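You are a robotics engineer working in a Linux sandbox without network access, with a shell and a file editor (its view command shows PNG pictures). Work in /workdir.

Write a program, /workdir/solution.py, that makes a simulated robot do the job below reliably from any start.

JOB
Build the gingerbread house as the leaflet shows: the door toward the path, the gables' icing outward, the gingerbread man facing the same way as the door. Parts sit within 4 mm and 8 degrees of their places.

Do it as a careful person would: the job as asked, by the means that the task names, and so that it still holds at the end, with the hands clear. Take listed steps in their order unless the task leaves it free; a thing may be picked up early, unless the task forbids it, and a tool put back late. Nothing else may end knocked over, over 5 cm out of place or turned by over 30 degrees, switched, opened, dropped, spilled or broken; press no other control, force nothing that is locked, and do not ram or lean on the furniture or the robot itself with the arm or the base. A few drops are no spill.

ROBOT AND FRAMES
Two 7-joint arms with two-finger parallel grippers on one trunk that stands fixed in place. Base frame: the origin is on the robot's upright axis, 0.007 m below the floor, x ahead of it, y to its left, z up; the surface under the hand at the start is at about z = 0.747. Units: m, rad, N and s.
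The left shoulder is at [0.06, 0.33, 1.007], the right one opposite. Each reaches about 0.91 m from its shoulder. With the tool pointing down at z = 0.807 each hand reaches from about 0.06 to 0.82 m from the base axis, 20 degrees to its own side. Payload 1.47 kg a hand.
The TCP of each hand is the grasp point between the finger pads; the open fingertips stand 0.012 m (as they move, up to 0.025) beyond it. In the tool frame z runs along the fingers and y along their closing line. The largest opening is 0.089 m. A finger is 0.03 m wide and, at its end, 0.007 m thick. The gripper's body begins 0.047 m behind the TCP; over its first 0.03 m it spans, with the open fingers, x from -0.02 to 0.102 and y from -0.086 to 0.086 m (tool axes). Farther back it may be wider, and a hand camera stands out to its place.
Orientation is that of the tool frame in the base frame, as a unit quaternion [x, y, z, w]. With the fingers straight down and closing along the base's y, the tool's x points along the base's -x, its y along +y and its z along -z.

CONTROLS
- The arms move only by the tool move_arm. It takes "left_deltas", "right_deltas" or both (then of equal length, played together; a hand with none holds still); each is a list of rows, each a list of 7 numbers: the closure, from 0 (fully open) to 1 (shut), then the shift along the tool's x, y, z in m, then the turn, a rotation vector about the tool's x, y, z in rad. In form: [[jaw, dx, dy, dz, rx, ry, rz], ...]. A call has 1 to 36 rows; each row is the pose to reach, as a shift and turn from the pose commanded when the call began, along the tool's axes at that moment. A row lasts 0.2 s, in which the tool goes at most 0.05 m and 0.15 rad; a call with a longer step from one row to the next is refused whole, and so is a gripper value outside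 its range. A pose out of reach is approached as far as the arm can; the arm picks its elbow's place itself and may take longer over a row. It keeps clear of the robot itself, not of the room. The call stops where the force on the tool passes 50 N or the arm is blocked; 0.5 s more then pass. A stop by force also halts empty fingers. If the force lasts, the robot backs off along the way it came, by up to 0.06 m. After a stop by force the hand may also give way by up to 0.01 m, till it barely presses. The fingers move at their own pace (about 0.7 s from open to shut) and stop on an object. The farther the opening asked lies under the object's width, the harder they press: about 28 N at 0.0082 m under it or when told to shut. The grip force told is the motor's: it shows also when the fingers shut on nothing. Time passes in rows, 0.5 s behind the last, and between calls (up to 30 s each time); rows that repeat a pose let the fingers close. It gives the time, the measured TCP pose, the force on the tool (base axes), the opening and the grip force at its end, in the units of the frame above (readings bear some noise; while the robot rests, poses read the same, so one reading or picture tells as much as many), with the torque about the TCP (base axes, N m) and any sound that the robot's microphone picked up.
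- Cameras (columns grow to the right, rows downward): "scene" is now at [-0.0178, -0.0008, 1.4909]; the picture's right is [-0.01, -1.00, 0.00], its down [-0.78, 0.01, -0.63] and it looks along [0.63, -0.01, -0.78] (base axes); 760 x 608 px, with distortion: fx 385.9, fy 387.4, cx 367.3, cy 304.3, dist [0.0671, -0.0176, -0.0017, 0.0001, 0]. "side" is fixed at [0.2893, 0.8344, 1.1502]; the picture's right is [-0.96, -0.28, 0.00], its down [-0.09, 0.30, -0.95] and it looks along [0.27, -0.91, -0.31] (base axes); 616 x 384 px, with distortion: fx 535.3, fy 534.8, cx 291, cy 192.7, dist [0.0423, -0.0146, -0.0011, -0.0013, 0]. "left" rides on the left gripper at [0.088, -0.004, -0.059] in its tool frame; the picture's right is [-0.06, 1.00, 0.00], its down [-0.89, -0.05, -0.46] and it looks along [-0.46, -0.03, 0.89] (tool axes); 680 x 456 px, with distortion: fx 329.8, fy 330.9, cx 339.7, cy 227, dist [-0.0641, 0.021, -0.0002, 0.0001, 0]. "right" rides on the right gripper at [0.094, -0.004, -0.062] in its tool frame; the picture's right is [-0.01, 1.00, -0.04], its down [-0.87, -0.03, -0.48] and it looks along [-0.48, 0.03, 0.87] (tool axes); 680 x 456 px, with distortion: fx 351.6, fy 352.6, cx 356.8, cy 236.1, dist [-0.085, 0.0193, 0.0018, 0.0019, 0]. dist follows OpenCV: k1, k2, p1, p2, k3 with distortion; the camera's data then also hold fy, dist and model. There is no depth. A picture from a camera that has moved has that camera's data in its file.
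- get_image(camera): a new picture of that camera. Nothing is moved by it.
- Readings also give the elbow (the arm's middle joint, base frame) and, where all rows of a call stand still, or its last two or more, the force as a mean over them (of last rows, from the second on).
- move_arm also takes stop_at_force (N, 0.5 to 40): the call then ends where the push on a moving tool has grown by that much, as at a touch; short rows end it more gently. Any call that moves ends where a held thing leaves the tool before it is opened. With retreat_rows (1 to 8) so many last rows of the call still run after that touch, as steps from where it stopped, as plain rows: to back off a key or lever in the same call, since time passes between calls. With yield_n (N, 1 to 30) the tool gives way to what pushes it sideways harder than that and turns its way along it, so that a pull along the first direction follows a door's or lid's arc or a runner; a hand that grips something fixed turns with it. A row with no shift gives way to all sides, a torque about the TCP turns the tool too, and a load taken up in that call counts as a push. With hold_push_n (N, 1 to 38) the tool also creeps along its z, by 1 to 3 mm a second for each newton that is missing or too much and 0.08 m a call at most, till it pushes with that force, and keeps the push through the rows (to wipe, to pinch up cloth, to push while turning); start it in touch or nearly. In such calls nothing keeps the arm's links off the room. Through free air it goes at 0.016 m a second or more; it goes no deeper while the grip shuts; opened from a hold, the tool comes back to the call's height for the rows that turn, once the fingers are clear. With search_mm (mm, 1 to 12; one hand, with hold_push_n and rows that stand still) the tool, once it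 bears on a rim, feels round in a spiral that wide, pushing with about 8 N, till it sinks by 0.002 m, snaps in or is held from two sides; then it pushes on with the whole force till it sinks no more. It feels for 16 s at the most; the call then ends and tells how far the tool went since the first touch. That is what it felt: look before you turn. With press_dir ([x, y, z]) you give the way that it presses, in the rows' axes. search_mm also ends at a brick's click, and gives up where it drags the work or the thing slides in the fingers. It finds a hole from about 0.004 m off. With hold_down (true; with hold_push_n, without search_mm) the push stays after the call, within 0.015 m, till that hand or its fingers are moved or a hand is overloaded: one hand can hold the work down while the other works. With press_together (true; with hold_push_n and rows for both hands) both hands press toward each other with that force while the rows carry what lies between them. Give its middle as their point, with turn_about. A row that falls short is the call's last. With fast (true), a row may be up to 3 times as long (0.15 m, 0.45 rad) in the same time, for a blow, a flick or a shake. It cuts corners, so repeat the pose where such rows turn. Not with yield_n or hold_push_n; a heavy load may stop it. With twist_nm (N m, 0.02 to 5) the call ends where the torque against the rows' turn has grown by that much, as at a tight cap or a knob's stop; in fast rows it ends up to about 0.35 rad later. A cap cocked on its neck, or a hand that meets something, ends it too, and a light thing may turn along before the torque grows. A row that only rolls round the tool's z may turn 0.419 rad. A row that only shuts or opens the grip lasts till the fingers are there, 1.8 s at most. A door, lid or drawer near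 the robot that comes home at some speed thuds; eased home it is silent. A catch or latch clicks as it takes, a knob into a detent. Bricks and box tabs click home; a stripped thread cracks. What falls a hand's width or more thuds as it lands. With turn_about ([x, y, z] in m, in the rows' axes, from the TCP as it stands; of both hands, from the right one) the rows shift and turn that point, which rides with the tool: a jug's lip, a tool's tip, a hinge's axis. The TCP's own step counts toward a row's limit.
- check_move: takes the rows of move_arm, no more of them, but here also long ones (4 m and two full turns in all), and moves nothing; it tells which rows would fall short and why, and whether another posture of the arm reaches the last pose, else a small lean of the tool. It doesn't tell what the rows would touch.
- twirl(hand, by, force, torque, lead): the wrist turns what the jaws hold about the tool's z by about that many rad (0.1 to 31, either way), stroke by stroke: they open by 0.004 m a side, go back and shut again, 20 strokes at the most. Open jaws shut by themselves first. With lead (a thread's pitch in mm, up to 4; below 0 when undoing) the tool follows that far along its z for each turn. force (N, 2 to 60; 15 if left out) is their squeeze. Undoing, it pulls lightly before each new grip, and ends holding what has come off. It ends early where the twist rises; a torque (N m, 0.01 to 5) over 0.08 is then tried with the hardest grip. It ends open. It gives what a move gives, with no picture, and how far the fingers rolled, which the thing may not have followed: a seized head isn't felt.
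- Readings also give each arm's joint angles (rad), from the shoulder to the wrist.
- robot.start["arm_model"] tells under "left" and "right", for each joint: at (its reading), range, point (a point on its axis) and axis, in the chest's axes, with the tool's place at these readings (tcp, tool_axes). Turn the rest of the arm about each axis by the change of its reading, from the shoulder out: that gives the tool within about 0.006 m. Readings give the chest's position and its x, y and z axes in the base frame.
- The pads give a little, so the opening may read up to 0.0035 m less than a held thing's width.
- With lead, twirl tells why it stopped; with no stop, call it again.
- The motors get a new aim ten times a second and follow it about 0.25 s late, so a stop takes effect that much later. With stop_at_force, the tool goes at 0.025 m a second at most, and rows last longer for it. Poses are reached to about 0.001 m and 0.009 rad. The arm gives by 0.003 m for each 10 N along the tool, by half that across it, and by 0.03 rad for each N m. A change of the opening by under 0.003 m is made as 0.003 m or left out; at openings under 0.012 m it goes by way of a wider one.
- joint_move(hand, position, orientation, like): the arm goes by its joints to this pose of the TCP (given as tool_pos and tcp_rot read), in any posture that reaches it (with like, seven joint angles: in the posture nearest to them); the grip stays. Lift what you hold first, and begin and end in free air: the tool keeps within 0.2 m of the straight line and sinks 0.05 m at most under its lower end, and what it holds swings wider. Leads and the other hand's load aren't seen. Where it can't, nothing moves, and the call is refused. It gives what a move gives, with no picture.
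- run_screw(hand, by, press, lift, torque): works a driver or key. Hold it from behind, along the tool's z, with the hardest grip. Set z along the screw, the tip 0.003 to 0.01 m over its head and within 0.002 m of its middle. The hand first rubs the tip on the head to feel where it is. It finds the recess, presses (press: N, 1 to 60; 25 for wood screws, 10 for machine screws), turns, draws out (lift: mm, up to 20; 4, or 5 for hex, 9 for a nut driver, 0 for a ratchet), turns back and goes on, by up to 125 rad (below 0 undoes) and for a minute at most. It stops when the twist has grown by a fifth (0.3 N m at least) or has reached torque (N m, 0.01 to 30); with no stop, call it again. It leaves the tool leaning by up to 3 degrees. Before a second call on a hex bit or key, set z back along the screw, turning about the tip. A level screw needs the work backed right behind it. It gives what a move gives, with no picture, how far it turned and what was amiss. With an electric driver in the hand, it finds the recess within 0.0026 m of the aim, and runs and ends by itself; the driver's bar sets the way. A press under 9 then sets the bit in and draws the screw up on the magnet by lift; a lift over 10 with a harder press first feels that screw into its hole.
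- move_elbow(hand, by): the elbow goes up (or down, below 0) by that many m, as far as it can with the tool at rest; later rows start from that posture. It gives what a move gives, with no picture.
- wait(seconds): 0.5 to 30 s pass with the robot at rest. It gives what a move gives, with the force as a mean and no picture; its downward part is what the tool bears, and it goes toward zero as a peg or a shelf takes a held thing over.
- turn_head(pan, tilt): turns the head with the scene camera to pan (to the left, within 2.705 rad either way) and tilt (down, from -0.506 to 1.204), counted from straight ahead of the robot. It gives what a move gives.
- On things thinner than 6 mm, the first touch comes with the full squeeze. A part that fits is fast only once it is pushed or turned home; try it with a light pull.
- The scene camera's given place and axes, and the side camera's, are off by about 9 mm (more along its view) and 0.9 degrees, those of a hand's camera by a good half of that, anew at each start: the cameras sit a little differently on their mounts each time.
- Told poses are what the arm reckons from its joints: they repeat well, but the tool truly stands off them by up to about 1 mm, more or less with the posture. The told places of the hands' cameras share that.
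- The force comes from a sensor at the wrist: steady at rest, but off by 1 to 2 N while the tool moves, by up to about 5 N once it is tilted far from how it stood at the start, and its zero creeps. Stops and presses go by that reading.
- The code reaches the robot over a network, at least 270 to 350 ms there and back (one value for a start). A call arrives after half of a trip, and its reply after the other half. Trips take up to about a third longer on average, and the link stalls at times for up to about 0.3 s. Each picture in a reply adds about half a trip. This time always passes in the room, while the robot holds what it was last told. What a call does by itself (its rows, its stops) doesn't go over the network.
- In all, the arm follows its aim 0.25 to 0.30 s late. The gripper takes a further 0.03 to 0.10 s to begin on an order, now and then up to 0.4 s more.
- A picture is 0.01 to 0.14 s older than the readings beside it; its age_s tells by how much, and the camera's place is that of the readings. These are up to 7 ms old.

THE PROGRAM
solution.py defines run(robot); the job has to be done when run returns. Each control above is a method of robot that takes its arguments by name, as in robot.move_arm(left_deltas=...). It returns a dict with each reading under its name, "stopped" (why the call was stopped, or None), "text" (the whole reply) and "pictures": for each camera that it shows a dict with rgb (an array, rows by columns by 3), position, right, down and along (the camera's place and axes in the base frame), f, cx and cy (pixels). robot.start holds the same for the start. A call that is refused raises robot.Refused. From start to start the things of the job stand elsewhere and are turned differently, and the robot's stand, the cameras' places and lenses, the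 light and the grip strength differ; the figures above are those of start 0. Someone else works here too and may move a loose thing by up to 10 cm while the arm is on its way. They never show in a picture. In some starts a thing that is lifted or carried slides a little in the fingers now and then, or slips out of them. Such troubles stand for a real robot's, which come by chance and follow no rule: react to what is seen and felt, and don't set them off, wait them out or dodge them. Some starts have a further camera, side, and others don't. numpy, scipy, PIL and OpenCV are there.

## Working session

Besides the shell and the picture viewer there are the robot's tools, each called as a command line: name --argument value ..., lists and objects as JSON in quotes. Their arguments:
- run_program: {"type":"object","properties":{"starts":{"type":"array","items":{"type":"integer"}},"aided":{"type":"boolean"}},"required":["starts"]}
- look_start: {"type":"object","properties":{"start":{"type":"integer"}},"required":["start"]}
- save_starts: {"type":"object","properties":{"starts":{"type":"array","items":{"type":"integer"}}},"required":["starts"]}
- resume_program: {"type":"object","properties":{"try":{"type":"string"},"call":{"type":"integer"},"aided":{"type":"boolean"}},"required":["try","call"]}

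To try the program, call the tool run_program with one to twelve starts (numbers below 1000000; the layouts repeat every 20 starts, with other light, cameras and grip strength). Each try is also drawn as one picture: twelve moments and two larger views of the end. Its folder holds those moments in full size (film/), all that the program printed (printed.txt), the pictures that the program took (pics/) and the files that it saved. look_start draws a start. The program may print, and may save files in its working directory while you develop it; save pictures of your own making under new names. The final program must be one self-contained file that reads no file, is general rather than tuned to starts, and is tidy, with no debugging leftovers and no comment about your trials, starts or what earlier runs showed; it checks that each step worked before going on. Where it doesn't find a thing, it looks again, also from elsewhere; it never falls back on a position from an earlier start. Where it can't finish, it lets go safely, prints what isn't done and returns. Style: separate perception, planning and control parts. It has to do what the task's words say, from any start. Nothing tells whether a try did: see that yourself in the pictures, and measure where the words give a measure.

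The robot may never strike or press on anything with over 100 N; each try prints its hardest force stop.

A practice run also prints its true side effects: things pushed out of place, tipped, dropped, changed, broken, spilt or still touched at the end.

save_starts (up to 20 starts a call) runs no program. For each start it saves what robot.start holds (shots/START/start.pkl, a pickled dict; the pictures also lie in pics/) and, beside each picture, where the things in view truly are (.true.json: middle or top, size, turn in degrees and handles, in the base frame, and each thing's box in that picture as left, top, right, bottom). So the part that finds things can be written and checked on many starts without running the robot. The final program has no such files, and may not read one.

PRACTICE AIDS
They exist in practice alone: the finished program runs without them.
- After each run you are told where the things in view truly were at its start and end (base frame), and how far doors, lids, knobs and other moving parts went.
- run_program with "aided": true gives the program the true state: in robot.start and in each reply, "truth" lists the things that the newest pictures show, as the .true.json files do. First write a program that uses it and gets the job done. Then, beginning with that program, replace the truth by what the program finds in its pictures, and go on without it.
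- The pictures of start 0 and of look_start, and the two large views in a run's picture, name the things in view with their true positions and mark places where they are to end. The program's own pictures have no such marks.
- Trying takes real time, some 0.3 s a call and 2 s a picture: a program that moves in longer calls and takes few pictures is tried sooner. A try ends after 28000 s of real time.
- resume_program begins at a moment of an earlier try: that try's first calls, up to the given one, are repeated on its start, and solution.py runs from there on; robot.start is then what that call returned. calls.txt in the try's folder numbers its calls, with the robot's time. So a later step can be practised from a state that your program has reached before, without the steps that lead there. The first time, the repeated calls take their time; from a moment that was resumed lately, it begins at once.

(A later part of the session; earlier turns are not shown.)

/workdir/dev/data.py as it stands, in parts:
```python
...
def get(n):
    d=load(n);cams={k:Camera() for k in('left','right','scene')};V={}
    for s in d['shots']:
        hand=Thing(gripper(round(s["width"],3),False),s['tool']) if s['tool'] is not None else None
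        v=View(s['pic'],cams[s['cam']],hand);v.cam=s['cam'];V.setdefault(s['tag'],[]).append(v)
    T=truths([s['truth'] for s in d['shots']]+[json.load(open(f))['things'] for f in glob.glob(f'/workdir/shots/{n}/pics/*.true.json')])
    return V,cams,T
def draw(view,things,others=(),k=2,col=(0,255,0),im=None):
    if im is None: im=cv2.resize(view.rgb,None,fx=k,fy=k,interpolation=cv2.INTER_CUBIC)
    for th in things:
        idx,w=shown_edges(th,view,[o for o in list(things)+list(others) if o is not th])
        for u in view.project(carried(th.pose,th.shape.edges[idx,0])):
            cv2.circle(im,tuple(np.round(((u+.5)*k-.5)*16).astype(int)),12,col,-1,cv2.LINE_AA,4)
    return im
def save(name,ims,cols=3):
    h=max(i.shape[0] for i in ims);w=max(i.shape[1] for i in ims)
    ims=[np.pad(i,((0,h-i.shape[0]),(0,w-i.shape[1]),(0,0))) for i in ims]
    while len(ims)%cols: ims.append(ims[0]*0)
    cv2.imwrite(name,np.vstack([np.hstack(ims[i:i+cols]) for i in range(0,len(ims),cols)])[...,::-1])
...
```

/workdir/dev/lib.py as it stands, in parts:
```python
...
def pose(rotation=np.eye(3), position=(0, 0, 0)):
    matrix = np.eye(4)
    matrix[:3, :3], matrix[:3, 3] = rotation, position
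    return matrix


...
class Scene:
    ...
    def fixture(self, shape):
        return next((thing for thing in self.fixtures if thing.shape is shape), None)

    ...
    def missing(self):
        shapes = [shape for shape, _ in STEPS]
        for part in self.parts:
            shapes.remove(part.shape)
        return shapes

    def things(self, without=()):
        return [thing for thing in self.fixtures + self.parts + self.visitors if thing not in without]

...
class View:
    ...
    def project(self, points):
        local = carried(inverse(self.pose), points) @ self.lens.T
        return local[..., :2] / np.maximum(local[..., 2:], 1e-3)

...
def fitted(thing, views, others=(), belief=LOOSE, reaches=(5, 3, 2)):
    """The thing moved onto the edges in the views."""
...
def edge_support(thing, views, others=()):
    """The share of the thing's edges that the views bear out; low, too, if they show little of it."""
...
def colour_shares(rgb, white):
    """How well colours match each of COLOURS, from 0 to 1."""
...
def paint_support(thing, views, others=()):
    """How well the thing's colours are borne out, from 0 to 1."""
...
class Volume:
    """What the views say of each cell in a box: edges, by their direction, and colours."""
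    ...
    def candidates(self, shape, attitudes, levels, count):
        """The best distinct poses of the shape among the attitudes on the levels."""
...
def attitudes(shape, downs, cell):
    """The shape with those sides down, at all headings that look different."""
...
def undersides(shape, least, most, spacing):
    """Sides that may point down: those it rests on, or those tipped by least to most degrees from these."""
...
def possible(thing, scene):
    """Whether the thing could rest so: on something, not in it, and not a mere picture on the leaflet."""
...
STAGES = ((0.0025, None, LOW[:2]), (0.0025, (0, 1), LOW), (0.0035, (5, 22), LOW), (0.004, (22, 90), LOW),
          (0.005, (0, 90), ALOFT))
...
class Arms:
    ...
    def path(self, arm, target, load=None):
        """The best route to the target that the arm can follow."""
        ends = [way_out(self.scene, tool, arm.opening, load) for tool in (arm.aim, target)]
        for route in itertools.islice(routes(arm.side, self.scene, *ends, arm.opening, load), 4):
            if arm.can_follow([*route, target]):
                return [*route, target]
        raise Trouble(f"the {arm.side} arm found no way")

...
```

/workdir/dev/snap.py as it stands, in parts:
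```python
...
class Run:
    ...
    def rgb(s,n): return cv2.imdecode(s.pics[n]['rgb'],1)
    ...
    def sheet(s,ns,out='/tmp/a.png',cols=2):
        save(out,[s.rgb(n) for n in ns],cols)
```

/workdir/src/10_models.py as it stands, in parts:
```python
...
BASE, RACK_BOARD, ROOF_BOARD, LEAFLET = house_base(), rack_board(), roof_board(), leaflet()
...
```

```bash
cd /workdir && cat dev/lg.sh dev/snap.py; dev/lg.sh 043_start122 120 345 | cut -c1-170 | head -90; ls runs/043_start122
```

```text
#!/bin/bash
awk -v a=$2 -v b=$3 '$1>=a && $1<=b' /workdir/runs/$1/log.txt | grep -v -E " stage | untwist | veto |=====|${4:-zzzz}" | sed 's/ q\[.*//' | cut -c1-160
from data import *
NAMED={s.name:s for s in SH.values()}
AM=pickle.load(open('/workdir/shots/0/start.pkl','rb'))['arm_model']
class Run:
    def __init__(s,name):
        s.dir=glob.glob(f'/workdir/runs/{name}')[0];s.__dict__.update(pickle.load(open(s.dir+'/rec.pkl','rb')));s.pics={}
        for f in glob.glob(s.dir+'/pics*.pkl'): s.pics.update(pickle.load(open(f,'rb')))
        s.old=hasattr(s,'mounts')
        s.cameras={k:Camera(s.mounts.get(k),np.r_[difference(v[0],IDENTITY,np.zeros(3)),np.zeros(7)],v[1]) if s.old else Camera(*v) for k,v in s.cams.items()}
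        for n,p in s.pics.items():
            if 'motions' not in p: p['motions']=joint_motions(AM[p['cam']],shift(z=1.007),next(e[3] for e in s.rec[::-1] if e[0]<n and 'left_joint angles' in e[3])[p['cam']+'_joint angles']) if 'tool' in p else np.zeros((6,7))
    def rgb(s,n): return cv2.imdecode(s.pics[n]['rgb'],1)
    def view(s,n,told=None,visitor=None):
        p=s.pics[n];v=View(dict(p,rgb=s.rgb(n)),s.cameras[p['cam']],Thing(gripper(round(p['width'],3),False),p['tool']) if 'tool' in p else None,p['motions']);v.n=n;v.cam=p['cam']
        if told is not None: v.pose=told@screw(v.camera.errors[:6]) if s.old else told
        if visitor is not None: v.visitor=Thing(gripper(.008,True),visitor)
        return v
    def find(s,kind,n,name=None): return next(x for x in s.snaps if x['kind']==kind and x['n']==n and name in(None,x.get('name')))
    def get(s,kind,n=None,name=None):
        x=kind if isinstance(kind,dict) else s.find(kind,n,name)
        sc=Scene(x['table'],[Thing(NAMED[k],P) for k,P in x['fixtures']],[Thing(NAMED[k],P) for k,P in x['parts']],unseen=x['unseen'])
        return sc,[s.view(*v) for v in x['views']],x
    def sheet(s,ns,out='/tmp/a.png',cols=2):
        save(out,[s.rgb(n) for n in ns],cols)
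123 246 base True sh 0.74 1.05 [-0. -0.1 -0.1][-0. 0. 0.]
123 246 anchor [-0.4 0. -0.4][-0. -0. 0.] slant 62
123 246 hand 2 1.09 [-0.1 0. 0.1][ 0.2 -0. -0. ] tilt 0.6
125 254 lower -0.0 err [ 0.2 0.5 -0. ][0.2 0.1 0. ]
134 268 base True sh 0.77 1.12 [-0. -0. 0.2][-0. 0. -0.]
134 268 refit door gable 2 1.33 [-0.3 0.6 0.5][-0.1 0.1 -0.2] tilt 0.1
134 268 icing False 49.5 [49.5, 0.0, 9.4, 0.0]
135 268 plan left window gable w8 pen0.5 cost 3.8 tilt 45>45 from [693.5 278. 807.5] 3s
138 277 refit window gable 1 0.86 [-0.5 0.4 -0. ][0. 0. 0.] tilt 0.4
140 280 refit window gable 1 0.84 [ 0. 0.2 -0. ][ 0.1 0. -0. ] tilt 0.3
142 285 close True 0.0079 13.7
145 294 !! stopped in row 13 (left hand): the held thing left the tool; the commanded pose is now the measured one []
145 294 TROUBLE the part slipped out of the fingers
175 344 fixture house base 8 1.25 [ 0.3 -0.1 -0.6][0. 0. 0.]
175 344 fixture rack board 8 1.22 [-0.2 -0.2 -0.5][-0. -0. -0.1]
175 344 refit door gable 8 1.02 [ 0.1 0.2 -1. ][ 0. -0.1 0. ] tilt 0.1
175 344 refit side wall 8 0.97 [ 0. -0.2 -0.7][-0.8 0.1 0.3] tilt 0.7
175 344 scan [711. 175.7 746.5] 8 lost []
175 344 found window gable [760.7 208.5 771.3] up [0.01, 0.91, 0.42] 1.01 1.01 0.00
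176 344 plan left window gable w0 pen2.5 cost 105.3 tilt 36>36 from [760.7 208.5 771.3] REGRIP [864.3 264.8 749. ] 27s
185 415 TROUBLE the left arm was held up
212 458 fixture house base 8 1.25 [ 0.1 0.2 -0.1][ 0. -0. 0.1]
212 458 fixture rack board 8 1.28 [-0. -0.2 -0.3][-0. -0. 0.]
212 458 refit window gable 8 0.16 [-0.1 -0.5 -0. ][-0.2 1.1 0.2] tilt 64.7
212 458 scan [760.7 208.5 746.5] 8 lost ['window gable']
212 458 found window gable [809.7 228.9 750. ] up [-0.0, 1.0, -0.01] 0.89 0.89 0.00
213 458 plan left window gable w0 pen2.0 cost 102.4 tilt 36>36 from [809.7 228.9 750. ] REGRIP [763.3 342.2 750.3] 32s
217 500 TROUBLE the left arm was held up
243 538 refit window gable 8 0.05 [ 0.2 -0. 0.1][-0. 0. -0.] tilt 90.3
243 538 scan [809.7 228.9 746.5] 8 lost ['window gable']
243 538 found window gable [807.7 255. 750.1] up [0.01, 1.0, -0.01] 0.92 0.92 0.00
244 538 plan left window gable w0 pen0.0 cost 100.7 tilt 36>36 from [807.7 255. 750.1] REGRIP [740.3 363.5 750.4] 36s
275 627 refit window gable 8 0.05 [ 0. -0.1 0.1][ 0.1 -0.5 0. ] tilt 90.5
275 627 scan [781.2 330.5 746.5] 8 lost ['window gable']
275 627 found window gable [785.4 327.2 753.7] up [0.05, 1.0, -0.06] 0.66 0.66 0.00
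276 627 plan left window gable w0 pen1.9 cost 102.3 tilt 36>36 from [785.4 327.2 753.7] REGRIP [750.4 235.9 757. ] 40s
310 744 refit window gable 8 0.03 [ 0.1 -0. -0.3][ 0. -0.3 -0. ] tilt 93.7
310 744 scan [794.4 207.6 746.5] 8 lost ['window gable']
334 803 scan [785.4 327.2 746.5] 8 lost []
calls.txt
film
film.png
log.txt
pics
pics0.pkl
pics1.pkl
pics2.pkl
pics3.pkl
pics4.pkl
pics5.pkl
printed.txt
rec.pkl
solution.py
```

View /workdir/runs/043_start122/film.png

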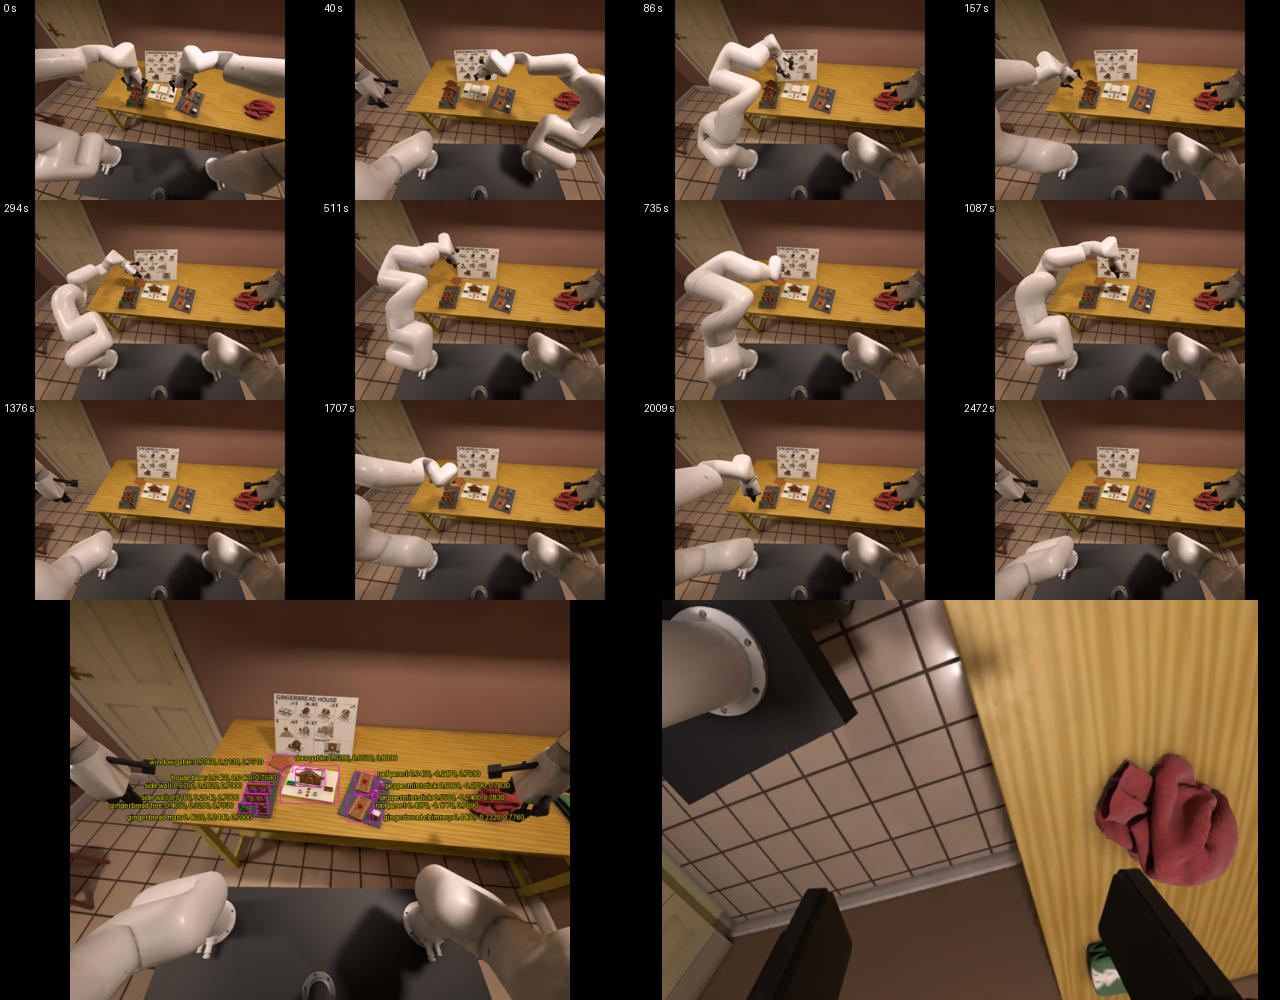

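```bash
cd /workdir && dev/lg.sh 043_start122 305 700 'refit (door|side|roof|chim|stick|ging|tree|candy)' | cut -c1-150 | head -50; cat dev/calls.py; python3 dev/calls.py 043_start122 176 187 | cut -c1-260
```

```text
310 744 refit window gable 8 0.03 [ 0.1 -0. -0.3][ 0. -0.3 -0. ] tilt 93.7
310 744 scan [794.4 207.6 746.5] 8 lost ['window gable']
334 803 scan [785.4 327.2 746.5] 8 lost []
358 871 fixture rack board 8 1.22 [-0. -0.3 -0.1][ 0. -0. -0.]
358 871 scan [620. 330. 746.5] 8 lost []
385 944 fixture roof board 8 1.19 [ 0.1 0.2 -0.1][ 0. -0. 0.]
385 944 refit peppermint stick 8 1.16 [-0. -0.1 0.1][ 0.1 0.1 -0. ] tilt 0.7
385 944 refit peppermint stick 8 1.21 [-0.1 0. 0.3][-0.1 0. -0. ] tilt 0.2
385 944 scan [ 567.1 -214.9 755.1] 8 lost []
412 988 fixture rack board 8 1.25 [-0. -0. -0.][-0. -0. 0.1]
412 988 scan [579. 282.4 754.4] 8 lost []
437 1056 fixture house base 8 1.18 [ 0.2 -0. 0.1][-0. 0. -0.1]
437 1056 scan [620. 0. 746.5] 8 lost []
462 1126 scan [350. 330. 746.5] 8 lost []
488 1197 scan [350. 0. 746.5] 8 lost []
515 1274 fixture roof board 8 1.06 [-0.1 -0.1 -0.1][-0. -0. -0.1]
515 1274 refit peppermint stick 8 1.11 [0.1 0.2 0. ][ 0.3 0.2 -0. ] tilt 0.3
515 1274 refit peppermint stick 8 1.18 [0. 0.2 0.1][ 0.3 0.3 -0. ] tilt 0.2
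515 1274 scan [ 620. -330. 746.5] 8 lost []
540 1342 scan [ 350. -330. 746.5] 8 lost []
567 1412 scan [794.4 207.6 746.5] 8 lost []
591 1477 fixture rack board 8 1.20 [0.1 0.2 0.1][-0. -0. -0.1]
591 1477 scan [620. 330. 746.5] 8 lost []
617 1545 fixture roof board 8 1.24 [ 0.1 -0.1 -0. ][0. 0. 0.1]
617 1545 refit peppermint stick 8 1.19 [-0.2 0.1 0. ][-0.2 -0. 0. ] tilt 0.2
617 1545 refit peppermint stick 8 1.20 [-0.2 0.3 0.1][-0.2 -0. 0. ] tilt 0.4
617 1545 scan [ 567.1 -214.9 755.1] 8 lost []
644 1588 fixture rack board 8 1.26 [ 0.3 -0.1 0. ][0. 0. 0.1]
644 1588 scan [579. 282.4 754.4] 8 lost []
644 1588 TROUBLE not found: window gable
672 1658 scan [785.4 327.2 746.5] 8 lost []
696 1727 fixture rack board 8 1.23 [-0.3 0. -0.1][-0. -0. -0.1]
696 1727 scan [620. 330. 746.5] 8 lost []
import sys,pickle,glob
r=pickle.load(open(glob.glob('/workdir/runs/'+sys.argv[1])[0]+'/rec.pkl','rb'))['rec'];a,b=int(sys.argv[2]),int(sys.argv[3])
for n,name,kw,rep in r:
    if a<=n<=b and name not in('check_move','get_image'):
        s=kw.get('hand') or ('left' if 'left_deltas' in kw else 'right')
        print(n,name,s,{k:(len(v) if 'deltas' in k else v) for k,v in kw.items() if k in('left_deltas','right_deltas','stop_at_force','hold_push_n')},*[rep.get(s+k) for k in('_tool_pos','_wrist_force','_width','_joint angles','_elbow')],(rep.get('stopped') or '')[:90],[l[:200] for l in rep['text'].split('\n') if 'out of reach' in l] or '')
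177 move_arm left {'left_deltas': 2} [0.6492, 0.1782, 0.9551] [0.2, 0.5, 0.1] 0.0 [-0.311, 0.312, 0.611, 1.85, -0.23, 0.726, -1.511] [0.194, 0.3409, 1.273]  
179 move_arm left {'left_deltas': 24} [0.682, 0.2289, 0.8833] [0.4, 1.1, -0.2] 0.0 [-0.016, 0.38, 0.178, 1.997, 0.354, 0.298, 0.798] [0.2169, 0.3229, 1.26]  
180 move_arm left {'left_deltas': 17} [0.7009, 0.2562, 0.8443] [0.3, 0.7, -0.1] 0.0 [0.016, 0.496, 0.126, 1.937, 0.939, 0.215, 1.848] [0.245, 0.3211, 1.2399]  
181 move_arm left {'left_deltas': 26, 'stop_at_force': 2.5} [0.7287, 0.2395, 0.7912] [0.5, 0.8, 0.0] 0.0 [0.007, 0.693, 0.178, 1.787, 0.981, 0.152, 1.792] [0.2871, 0.3191, 1.2] stopped in row 25 (left hand): the force on the tool changed by as much as was aske
182 move_arm left {'left_deltas': 33, 'hold_push_n': 4} [0.7544, 0.2483, 0.7917] [-1.9, 0.9, 4.4] 0.0 [0.033, 0.75, 0.117, 1.681, 0.925, 0.213, 1.85] [0.298, 0.3159, 1.1859]  
183 move_arm left {'left_deltas': 33, 'hold_push_n': 4} [0.7787, 0.2569, 0.7923] [-2.3, 0.3, 5.4] 0.0 [0.049, 0.813, 0.065, 1.566, 0.874, 0.276, 1.906] [0.309, 0.3139, 1.17]  
184 move_arm left {'left_deltas': 33, 'hold_push_n': 4} [0.8044, 0.2669, 0.7926] [-1.9, 0.6, 4.1] 0.0 [0.059, 0.888, 0.016, 1.433, 0.826, 0.346, 1.965] [0.3201, 0.314, 1.1509]  
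185 move_arm left {'left_deltas': 33, 'hold_push_n': 4} [0.8297, 0.2742, 0.7834] [-1.7, 0.1, 4.1] 0.0 [0.058, 0.995, -0.014, 1.272, 0.789, 0.405, 2.011] [0.3339, 0.3148, 1.1231]  
186 move_arm left {'left_deltas': 7} [0.8011, 0.2917, 0.824] [0.6, 0.9, -0.1] 0.0 [0.035, 0.815, -0.012, 1.464, 0.812, 0.408, 1.967] [0.309, 0.3221, 1.17]  
```

```bash
cd /workdir/dev && cat data.py | head -60; python3 - <<'E'
from snap import *
r=Run('043_start122')
sc,views,x=r.get('scan',310)
print([v.n for v in views])
r.sheet([v.n for v in views],'/tmp/a.png',3)
E
```

```text
import pickle,glob,sys,json
sys.path.insert(0,'/workdir/dev')
import numpy as np,cv2
RUN={n:(f'016_start{n}' if n in(2,4,7) else f'017_start{n}' if n<12 else f'018_start{n}') for n in range(20)}
def load(n):
    d=pickle.load(open(f'/workdir/runs/{RUN[n]}/shots.pkl','rb'))
    for s in d['shots']: s['pic']['rgb']=cv2.imdecode(s['pic']['rgb'],1)
    d['start']=pickle.load(open(f'/workdir/shots/{n}/start.pkl','rb'))
    return d
from lib import *
SH={'house base':BASE,'gingerbread board':RACK_BOARD,'roof board':ROOF_BOARD,'gingerbread leaflet':LEAFLET,'door gable':DOOR_GABLE,'window gable':WINDOW_GABLE,'side wall':SIDE_WALL,'roof panel':ROOF_PANEL,'gingerbread chimney':CHIMNEY,'gingerbread tree':TREE,'gingerbread man':MAN,'peppermint stick':STICK}
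def thing_of(t):
    sh=SH[t['name']];z=t['foot_top_z'][0]+{BASE:SLAB,RACK_BOARD:BOARD,ROOF_BOARD:BOARD}.get(sh,0)
    th=Thing(sh,shift(*t['centre'][:2],z)@turn('z',t['yaw']));th.t=t
    return th
def truths(lists):
    out={}
    for l in lists:
        for t in l or []:
            if t['name'] in SH: out[(t['name'],round(t['centre'][0],2),round(t['centre'][1],2))]=t
    return [thing_of(t) for t in out.values()]
def get(n):
    d=load(n);cams={k:Camera() for k in('left','right','scene')};V={}
    for s in d['shots']:
        hand=Thing(gripper(round(s["width"],3),False),s['tool']) if s['tool'] is not None else None
        v=View(s['pic'],cams[s['cam']],hand);v.cam=s['cam'];V.setdefault(s['tag'],[]).append(v)
    T=truths([s['truth'] for s in d['shots']]+[json.load(open(f))['things'] for f in glob.glob(f'/workdir/shots/{n}/pics/*.true.json')])
    return V,cams,T
def draw(view,things,others=(),k=2,col=(0,255,0),im=None):
    if im is None: im=cv2.resize(view.rgb,None,fx=k,fy=k,interpolation=cv2.INTER_CUBIC)
    for th in things:
        idx,w=shown_edges(th,view,[o for o in list(things)+list(others) if o is not th])
        for u in view.project(carried(th.pose,th.shape.edges[idx,0])):
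            cv2.circle(im,tuple(np.round(((u+.5)*k-.5)*16).astype(int)),12,col,-1,cv2.LINE_AA,4)
    return im
def save(name,ims,cols=3):
    h=max(i.shape[0] for i in ims);w=max(i.shape[1] for i in ims)
    ims=[np.pad(i,((0,h-i.shape[0]),(0,w-i.shape[1]),(0,0))) for i in ims]
    while len(ims)%cols: ims.append(ims[0]*0)
    cv2.imwrite(name,np.vstack([np.hstack(ims[i:i+cols]) for i in range(0,len(ims),cols)])[...,::-1])
def crop(im,view,p,k,hw,hh):
    u=(view.project(p)*k).astype(int);P=np.pad(im,((2000,2000),(2000,2000),(0,0)))
    u=np.clip(u,-500,3000)
    return P[2000+u[1]-hh:2000+u[1]+hh,2000+u[0]-hw:2000+u[0]+hw].copy()
np.set_printoptions(precision=2,suppress=True,linewidth=200)
def getc(n):
    V,cams,T=get(n);B,c=pickle.load(open('/workdir/dev/cal.pkl','rb'))[n]
    for k in c: cams[k].correction=c[k]
    for t in T:
        if t.shape is BASE: t.pose=B
    return V,cams,T
def one(T,sh): return next((t for t in T if t.shape is sh),None)
[288, 291, 294, 297, 300, 303, 306, 310]
```

```bash
cd /workdir && sed -n 1,375p src/10_models.py | grep -n -A48 -E "^def gable|^class Pinch" | head -150
```

```text
18:class Pinch:
19-    """A way to hold a part: the pads close along the frame's y and cover one of the areas of the outline (x, z)."""
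20-    frame: np.ndarray
21-    width: float
22-    outline: np.ndarray
23-    areas: tuple
24-    offsets: tuple
25-    angles: range = range(0, 360, 15)
26-    play: float = 0.006
27-    penalty: float = 0.0
28-
29-
30-class Shape:
31-    """A rigid thing with its origin under its middle."""
32-
33-    def __init__(self, name, clarity=0.55):
34-        self.name = name
35-        self.clarity = clarity  # the share of its edges that pictures can be expected to show
36-        self.edges = np.zeros((0, 4, 3))  # point, direction, and the normals of the two faces
37-        self.solids = np.zeros((0, 6, 4))  # convex pieces, as planes
38-        self.skin = np.zeros((0, 3))
39-        self.icing = np.zeros((0, 4, 3))  # the last of the edges, which are white lines
40-        self.form = self  # the shape without its icing
41-        self.paint = {}  # colour -> points and normals
42-        self.same = [IDENTITY]  # turns that change nothing
43-        self.alike = [IDENTITY]  # turns that change only the decoration
44-        self.mimics = []  # turns that nearly keep the outline
45-        self.stands = [(0, 0, -1)]  # sides it can be set down on
46-        self.lies = []  # other sides it can rest on
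47-        self.pinches = []
48-
49-    def line(self, start, end, normal, other):
50-        points = beads(start, end, SPACING)
51-        rest = np.broadcast_to([unit(end - start), normal, other], (len(points), 3, 3))
52-        self.edges = np.concatenate([self.edges, np.concatenate([points[:, None], rest], 1)])
53-
54-    def loop(self, outline, level, frame=IDENTITY, facing=1, walls=1):
55-        """The edges round a level face; walls is 1 round a block, -1 round a hole, 0 round a print."""
56-        corners = carried(frame, np.c_[outline, np.full(len(outline), level)])
57-        axis = frame[:3, 2]
58-        for start, end in zip(corners, np.roll(corners, -1, 0)):
59-            wall = walls * np.cross(unit(end - start), axis) if walls else facing * axis
60-            self.line(start, end, facing * axis, wall)
61-
62-    def prism(self, outline, low, high, frame=IDENTITY, colour=None, edges=True):
63-        lower, upper = (carried(frame, np.c_[outline, np.full(len(outline), h)]) for h in (low, high))
64-        axis = frame[:3, 2]
65-        sides = np.cross(unit(np.roll(lower, -1, 0) - lower), axis)
66-        if edges:
--
150:def gables():
151-    shape = plate("gable", mirrored([(0.050, 0), (0.050, 0.0563), (0.0589, 0.0503), (0.0696, 0.0648),
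152-                                     (0.0638, 0.0688), (0.0595, 0.0633), (0, RIDGE_Z)]), 0.55)
153-    shape.alike = [IDENTITY, turn("z", 180)]
154-    shape.stands += [(-0.957, 0, -0.289), (0.957, 0, -0.289)]
155-    for flip in shape.alike:  # too wide for the jaws, but for the wedge of foot and slope
156-        frame = flip @ shift(x=0.15) @ turn("y", PITCH / 2) @ ENDWAYS
157-        shape.pinches.append(edge_pinch(frame, 0.08, -0.126, -0.096, (0,), angles=range(90, 360, 180), play=0.0045))
158-    door, window = shape.iced("door gable"), shape.iced("window gable")
159-    for gable in (door, window):
160-        gable.pipe([(-0.047, 0.0656), (0, 0.0985), (0.047, 0.0656)])
161-    door.pipe(arc(0.008, 0, 0.079, 0, 360, 15))
162-    door.pipe([(0.014, 0.02), *arc(0.014, 0, 0.043, 0, 180, 10), (-0.014, 0.02)])
163-    window.pipe(arc(0.0188, 0, 0.057, 0, 360, 31))
164-    window.pipe([(-0.017, 0.057), (0.017, 0.057)])
165-    window.pipe([(0, 0.040), (0, 0.074)])
166-    return door, window
167-
168-
169-def side_wall():
170-    shape = plate("side wall", rectangle(0.044, 0.034, 0, 0.034), 0.62)
171-    shape.same = [IDENTITY, turn("z", 180)]
172-    shape.alike = [IDENTITY, about((0, 0, 0.034), turn("x", 180))]
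173-    shape.stands += [(1, 0, 0), (-1, 0, 0)]
174-    shape.lies = [(0, 0, 1)]
175-    shape.pinches.append(edge_pinch(shift(z=0.034) @ ENDWAYS, 0.068, -0.044, 0.044))
176-    shape = shape.iced(shape.name)
177-    for side, x, bar in itertools.product(shape.same, (-0.02, 0.02), (-1, 0, 1)):
178-        shape.pipe([(x + bar * 0.0112, 0.026), (x + bar * 0.0112, 0.050)], side @ UPRIGHT)
179-        shape.pipe([(x - 0.01, 0.038 + bar * 0.0128), (x + 0.01, 0.038 + bar * 0.0128)], side @ UPRIGHT)
180-    return shape
181-
182-
183-def man():
184-    half = [(0, 0.022), (0.003, 0), (0.013, 0), (0.014, 0.004), (0.0138, 0.011), (0.0105, 0.035), (0.0203, 0.036),
185-            (0.024, 0.0405), (0.0203, 0.0455), (0.008, 0.048), *arc(0.0105, 0, 0.0575, -45, 90, 8)]
186-    shape = plate("gingerbread man", mirrored(half), 0.48)
187-    shape.alike = [IDENTITY, turn("z", 180)]
188-    shape.pinches += [edge_pinch(SIDEWAYS, 0.048, 0.037, 0.045), edge_pinch(SIDEWAYS, 0.028, 0.002, 0.012),
189-                      edge_pinch(shift(z=0.034) @ ENDWAYS, 0.068, -0.004, 0.004)]
190-    shape = shape.iced(shape.name)
191-    shape.pipe(arc(0.0058, 0, 0.0573, 215, 325, 6))
192-    for side in (-1, 1):
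193-        shape.pipe([(side * 0.018, z) for z in (0.037, 0.0397, 0.0423, 0.045)])
194-        shape.pipe([(side * 0.0035, 0.061), (side * 0.0045, 0.061)])
195-    return shape
196-
197-
198-def tree():
```

View /tmp/a.png

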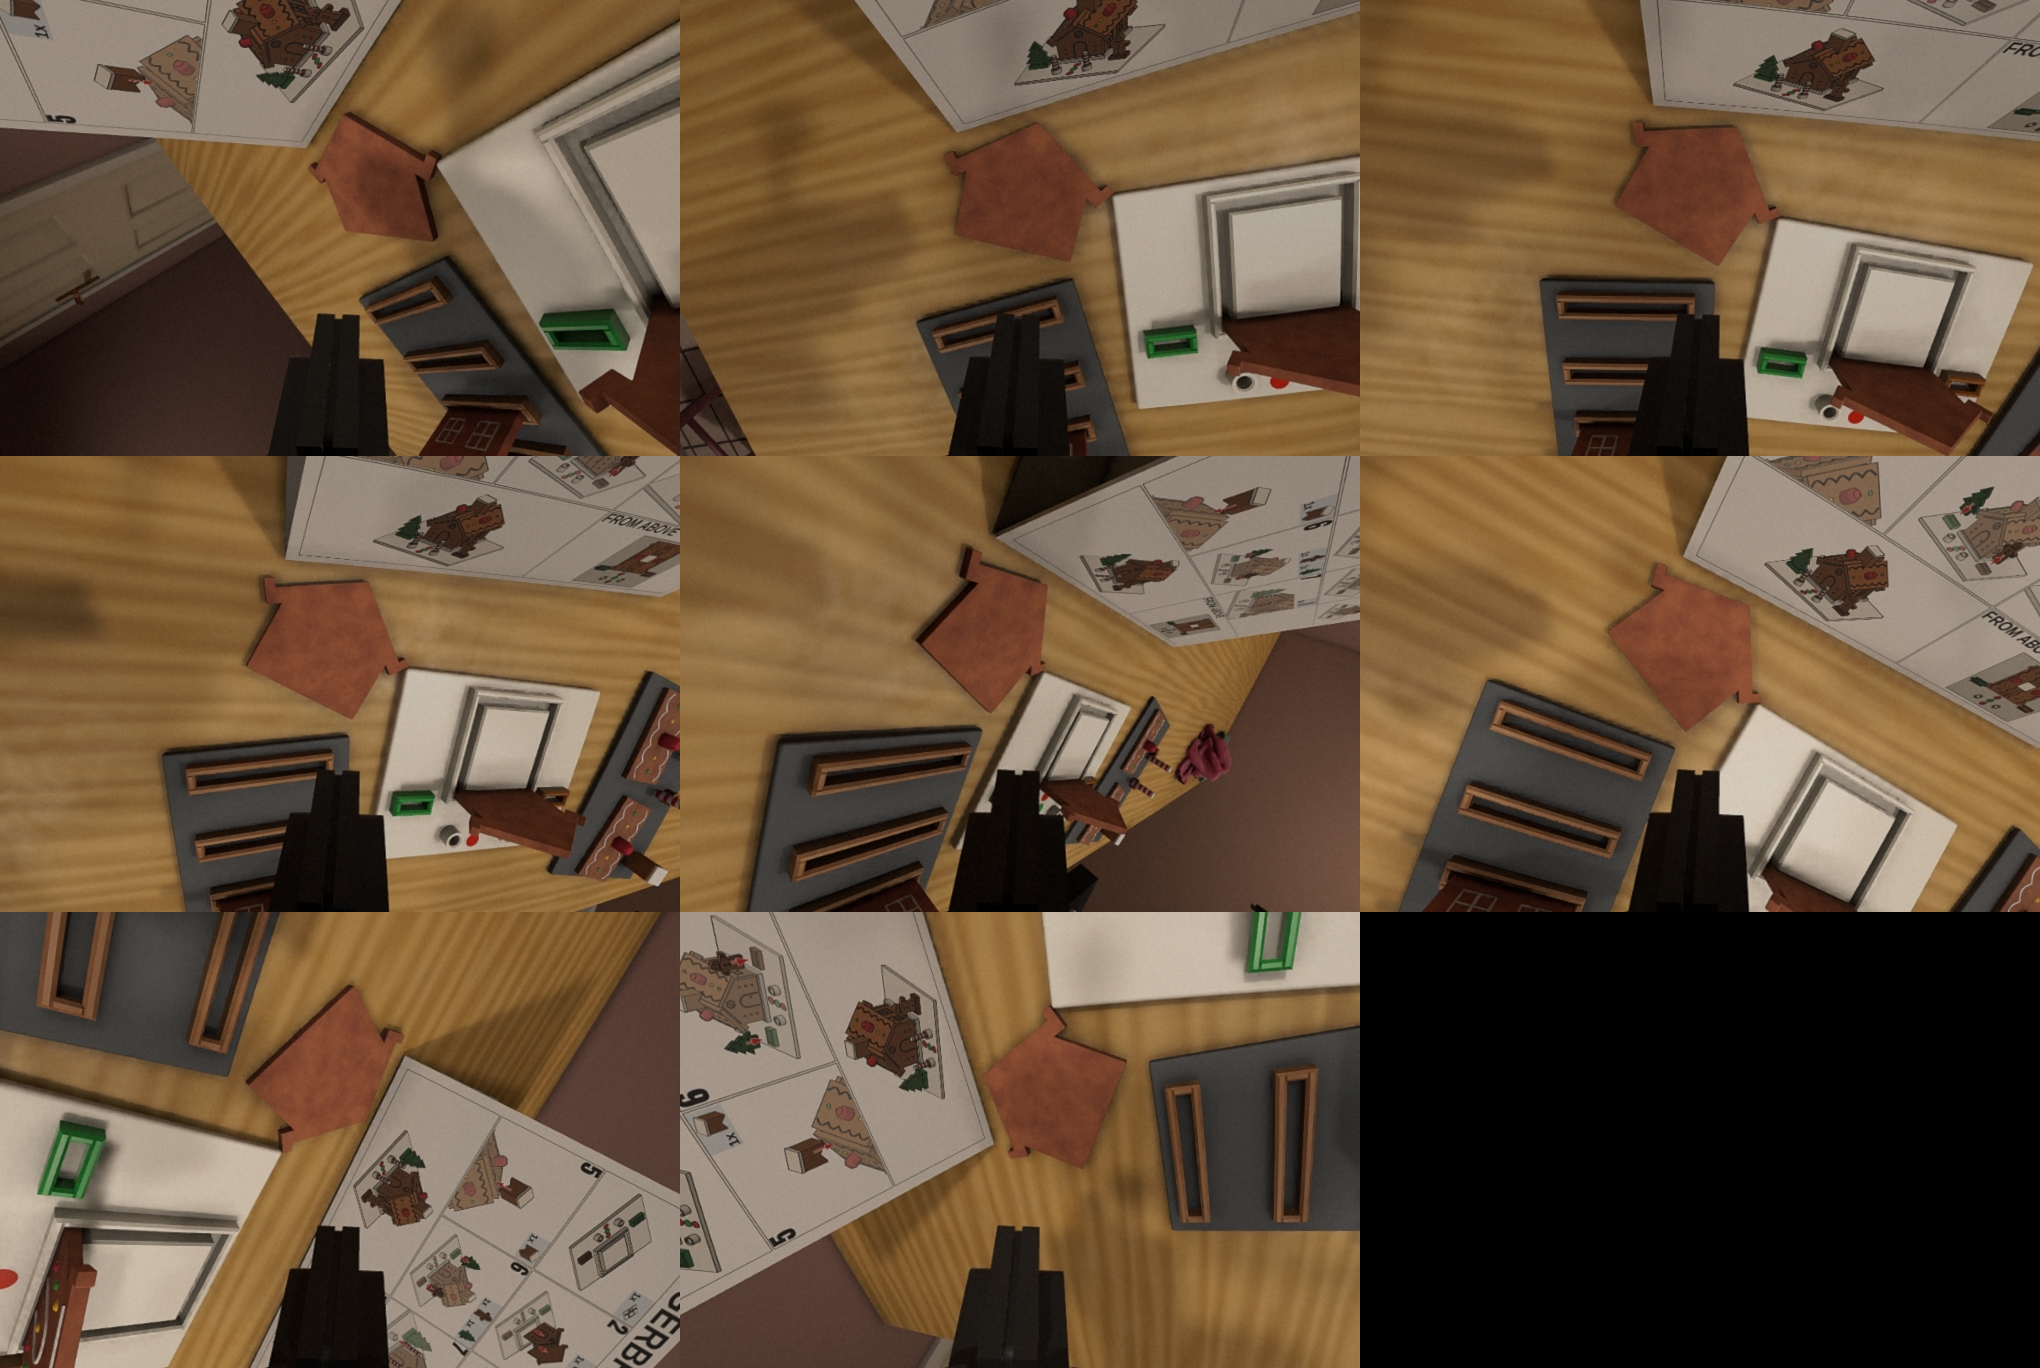

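```bash
cd /workdir/dev && cat > /tmp/t.py <<'E'
import sys;sys.path.insert(0,'/workdir/dev')
from snap import *
r=Run('043_start122')
sc,views,x=r.get('scan',310)
print(x.keys(), [s.name for s in sc.missing()])
corners=x['corners']
for st in STAGES[1:2]:
    cell,tipped,levels=st
    levels=sc.table+np.array(levels);low,high=corners.min(0),corners.max(0)
    vol=Volume(views,np.r_[low,sc.table],np.r_[high,levels[-1]+.115],cell,sc.things())
    sh=WINDOW_GABLE.form
    downs=undersides(sh,*tipped,np.clip(np.degrees(2.5*cell/sh.radius),8,14));print(downs)
    g=vol.candidates(sh,attitudes(sh,downs,cell),levels,16)
    for c in g:
        f=fitted(c,views,sc.things(),reaches=(8,5,3))
        print(c.middle*1000,round(c.score,2),'->',f.middle*1000,f.pose[2,:3],round(f.score,2),round(edge_support(f,views,sc.things()),2),round(paint_support(f,views,sc.things()),2),possible(f,sc))
print(views[0].camera.white)
for v in views:
    u=v.project(np.array([[.796,.213,.755],[.78,.32,.7465]])).astype(int)
    print([ (v.rgb[b,a],colour_shares(v.rgb[b,a].astype(float),v.camera.white)[0].round(2)) for a,b in u])
E
python3 /tmp/t.py
```

```text
dict_keys(['kind', 'n', 'table', 'unseen', 'fixtures', 'parts', 'views', 'truth', 'corners']) ['window gable']
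[array([ 0.,  0., -1.]), array([0., 1., 0.]), array([-0.96,  0.  , -0.29])]
[796.72 212.36 750.54] 0.64 -> [796.23 213.22 750.34] [-0.01 -1.    0.  ] 0.94 0.52 0.99 False
[796.72 214.86 750.54] 0.61 -> [796.23 213.22 750.34] [-0.01 -1.    0.  ] 0.94 0.52 0.99 False
[796.72 212.36 759.54] 0.53 -> [796.14 213.43 758.01] [-0.01 -1.   -0.01] 0.49 0.27 0.96 False
[796.72 214.86 759.54] 0.51 -> [796.14 213.79 758.16] [-0.02 -1.   -0.01] 0.5 0.28 0.96 False
[796.72 212.36 750.54] 0.44 -> [796.55 213.09 750.58] [-0.01 -1.    0.  ] 0.87 0.48 0.99 False
[801.72 214.86 750.54] 0.43 -> [798.89 214.55 750.02] [-0.   -1.   -0.01] 0.41 0.22 0.96 False
[789.22 219.86 750.54] 0.41 -> [790.17 221.09 750.37] [ 0.02 -1.    0.  ] 0.37 0.2 0.98 False
[789.22 217.36 750.54] 0.41 -> [787.17 215.94 751.39] [-0.01 -1.   -0.02] 0.27 0.15 0.96 False
[794.22 209.86 750.54] 0.4 -> [795.65 211.14 750.24] [ 0.   -1.    0.01] 0.35 0.19 0.98 False
[786.72 217.36 750.54] 0.4 -> [787.93 217.53 749.8 ] [-0.   -1.    0.01] 0.36 0.2 0.95 False
[789.22 227.36 750.54] 0.4 -> [790.68 227.49 750.96] [-0.   -1.   -0.01] 0.19 0.11 0.92 True
[786.72 214.86 750.54] 0.4 -> [786.15 214.7  750.6 ] [-0.01 -1.   -0.01] 0.36 0.2 0.95 False
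[794.22 214.86 750.54] 0.4 -> [794.09 214.54 750.07] [ 0.01 -1.    0.04] 0.29 0.16 0.93 False
[786.72 219.86 750.54] 0.4 -> [786.58 218.78 751.12] [-0.02 -1.   -0.02] 0.2 0.11 0.96 False
[794.22 224.86 750.54] 0.39 -> [792.61 224.7  751.13] [ 0.01 -1.   -0.02] 0.36 0.2 0.96 False
[796.72 217.36 759.54] 0.39 -> [797.05 216.15 754.86] [ 0.01 -1.   -0.02] 0.31 0.17 0.95 False
[210.51 196.16 177.89]
[(array([94, 51, 33], dtype=uint8), np.float64(1.0)), (array([140, 101,  50], dtype=uint8), np.float64(0.55))]
[(array([102,  55,  37], dtype=uint8), np.float64(1.0)), (array([119,  87,  45], dtype=uint8), np.float64(0.46))]
[(array([105,  56,  37], dtype=uint8), np.float64(1.0)), (array([125,  90,  47], dtype=uint8), np.float64(0.55))]
[(array([126,  69,  46], dtype=uint8), np.float64(1.0)), (array([126,  90,  47], dtype=uint8), np.float64(0.6))]
[(array([115,  64,  42], dtype=uint8), np.float64(1.0)), (array([134, 103,  63], dtype=uint8), np.float64(0.19))]
[(array([137,  77,  52], dtype=uint8), np.float64(1.0)), (array([154, 114,  62], dtype=uint8), np.float64(0.41))]
[(array([133,  76,  51], dtype=uint8), np.float64(1.0)), (array([143, 102,  50], dtype=uint8), np.float64(0.61))]
[(array([111,  57,  38], dtype=uint8), np.float64(1.0)), (array([109,  75,  37], dtype=uint8), np.float64(0.79))]
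```

```bash
cd /workdir && grep -n -A22 "^def leaflet" src/10_models.py; grep -n -B1 -A22 "^def plate" src/10_models.py; grep -n -A8 "^def edge_pinch" src/10_models.py; cat > /tmp/t2.py <<'E'
import sys;sys.path.insert(0,'/workdir/dev')
from snap import *
r=Run('043_start122')
sc,views,x=r.get('scan',310)
L=sc.fixture(LEAFLET);print(L.pose, [t for t in x['truth'] or [] if 'leaf' in t['name']])
save('/tmp/a.png',[draw(v,[L],k=1) for v in views[1:7]],3)
E
python3 /tmp/t2.py
```

```text
297:def leaflet():
298-    shape = Shape("leaflet")
299-    shape.prism(rectangle(0.21, 0.1485, 0, 0.1485), -0.003, 0, shift(0, -0.097, 0.005) @ turn("x", 60), "white")
300-    return shape
301-
302-
303-def squeezed(shape, grip):
304-    """The shape as it looks between the pads: it gives a little along their closing line."""
305-    look, axis = copy(shape), grip.tool[:3, 1]
306-    look.edges = shape.edges.copy()
307-    look.edges[:, 0] -= 0.0005 / grip.width * np.outer((shape.edges[:, 0] - grip.tool[:3, 3]) @ axis, axis)
308-    return look
309-
310-
311-def fingertip(opening):
312-    """How far the fingertips stand beyond the TCP: the fingers swing on links."""
313-    return np.sqrt(0.055 ** 2 - (opening / 2 - 0.009) ** 2) - 0.0302
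314-
315-
316-@cache
317-def gripper_boxes(opening):
318-    """The gripper and wrist as boxes (low corner, high corner) in the tool frame; the fingers come first."""
319-    gap, tip = opening / 2, fingertip(opening)
134-
135:def plate(name, outline, clarity, colour="baked"):
136-    shape = Shape(name, clarity)
137-    shape.prism(outline, -THICKNESS / 2, THICKNESS / 2, UPRIGHT, colour)
138-    shape.stands += FLAT
139-    shape.pinches.append(Pinch(IDENTITY, THICKNESS, outline, (7.5e-4, 5.2e-4, 3.3e-4),
140-                               (0, -0.008, 0.008, -0.018, 0.018)))
141-    return shape
142-
143-
144-def edge_pinch(frame, width, low, high, offsets=(0, -0.007, 0.007, -0.011, 0.011, -0.015, 0.015), **options):
145-    """Holding a plate by two of its edges, which run from low to high along the frame's z."""
146-    outline = rectangle(THICKNESS / 2, (high - low) / 2, 0, (high + low) / 2)
147-    return Pinch(frame, width, outline, (0.006 * min(high - low, 0.03), 3.3e-5), offsets, penalty=1.0, **options)
148-
149-
150-def gables():
151-    shape = plate("gable", mirrored([(0.050, 0), (0.050, 0.0563), (0.0589, 0.0503), (0.0696, 0.0648),
152-                                     (0.0638, 0.0688), (0.0595, 0.0633), (0, RIDGE_Z)]), 0.55)
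153-    shape.alike = [IDENTITY, turn("z", 180)]
154-    shape.stands += [(-0.957, 0, -0.289), (0.957, 0, -0.289)]
155-    for flip in shape.alike:  # too wide for the jaws, but for the wedge of foot and slope
156-        frame = flip @ shift(x=0.15) @ turn("y", PITCH / 2) @ ENDWAYS
157-        shape.pinches.append(edge_pinch(frame, 0.08, -0.126, -0.096, (0,), angles=range(90, 360, 180), play=0.0045))
144:def edge_pinch(frame, width, low, high, offsets=(0, -0.007, 0.007, -0.011, 0.011, -0.015, 0.015), **options):
145-    """Holding a plate by two of its edges, which run from low to high along the frame's z."""
146-    outline = rectangle(THICKNESS / 2, (high - low) / 2, 0, (high + low) / 2)
147-    return Pinch(frame, width, outline, (0.006 * min(high - low, 0.03), 3.3e-5), offsets, penalty=1.0, **options)
148-
149-
150-def gables():
151-    shape = plate("gable", mirrored([(0.050, 0), (0.050, 0.0563), (0.0589, 0.0503), (0.0696, 0.0648),
152-                                     (0.0638, 0.0688), (0.0595, 0.0633), (0, RIDGE_Z)]), 0.55)
[[ 0.06  1.    0.    0.89]
 [-1.    0.06  0.    0.04]
 [ 0.   -0.    1.    0.74]
 [ 0.    0.    0.    1.  ]] []
```

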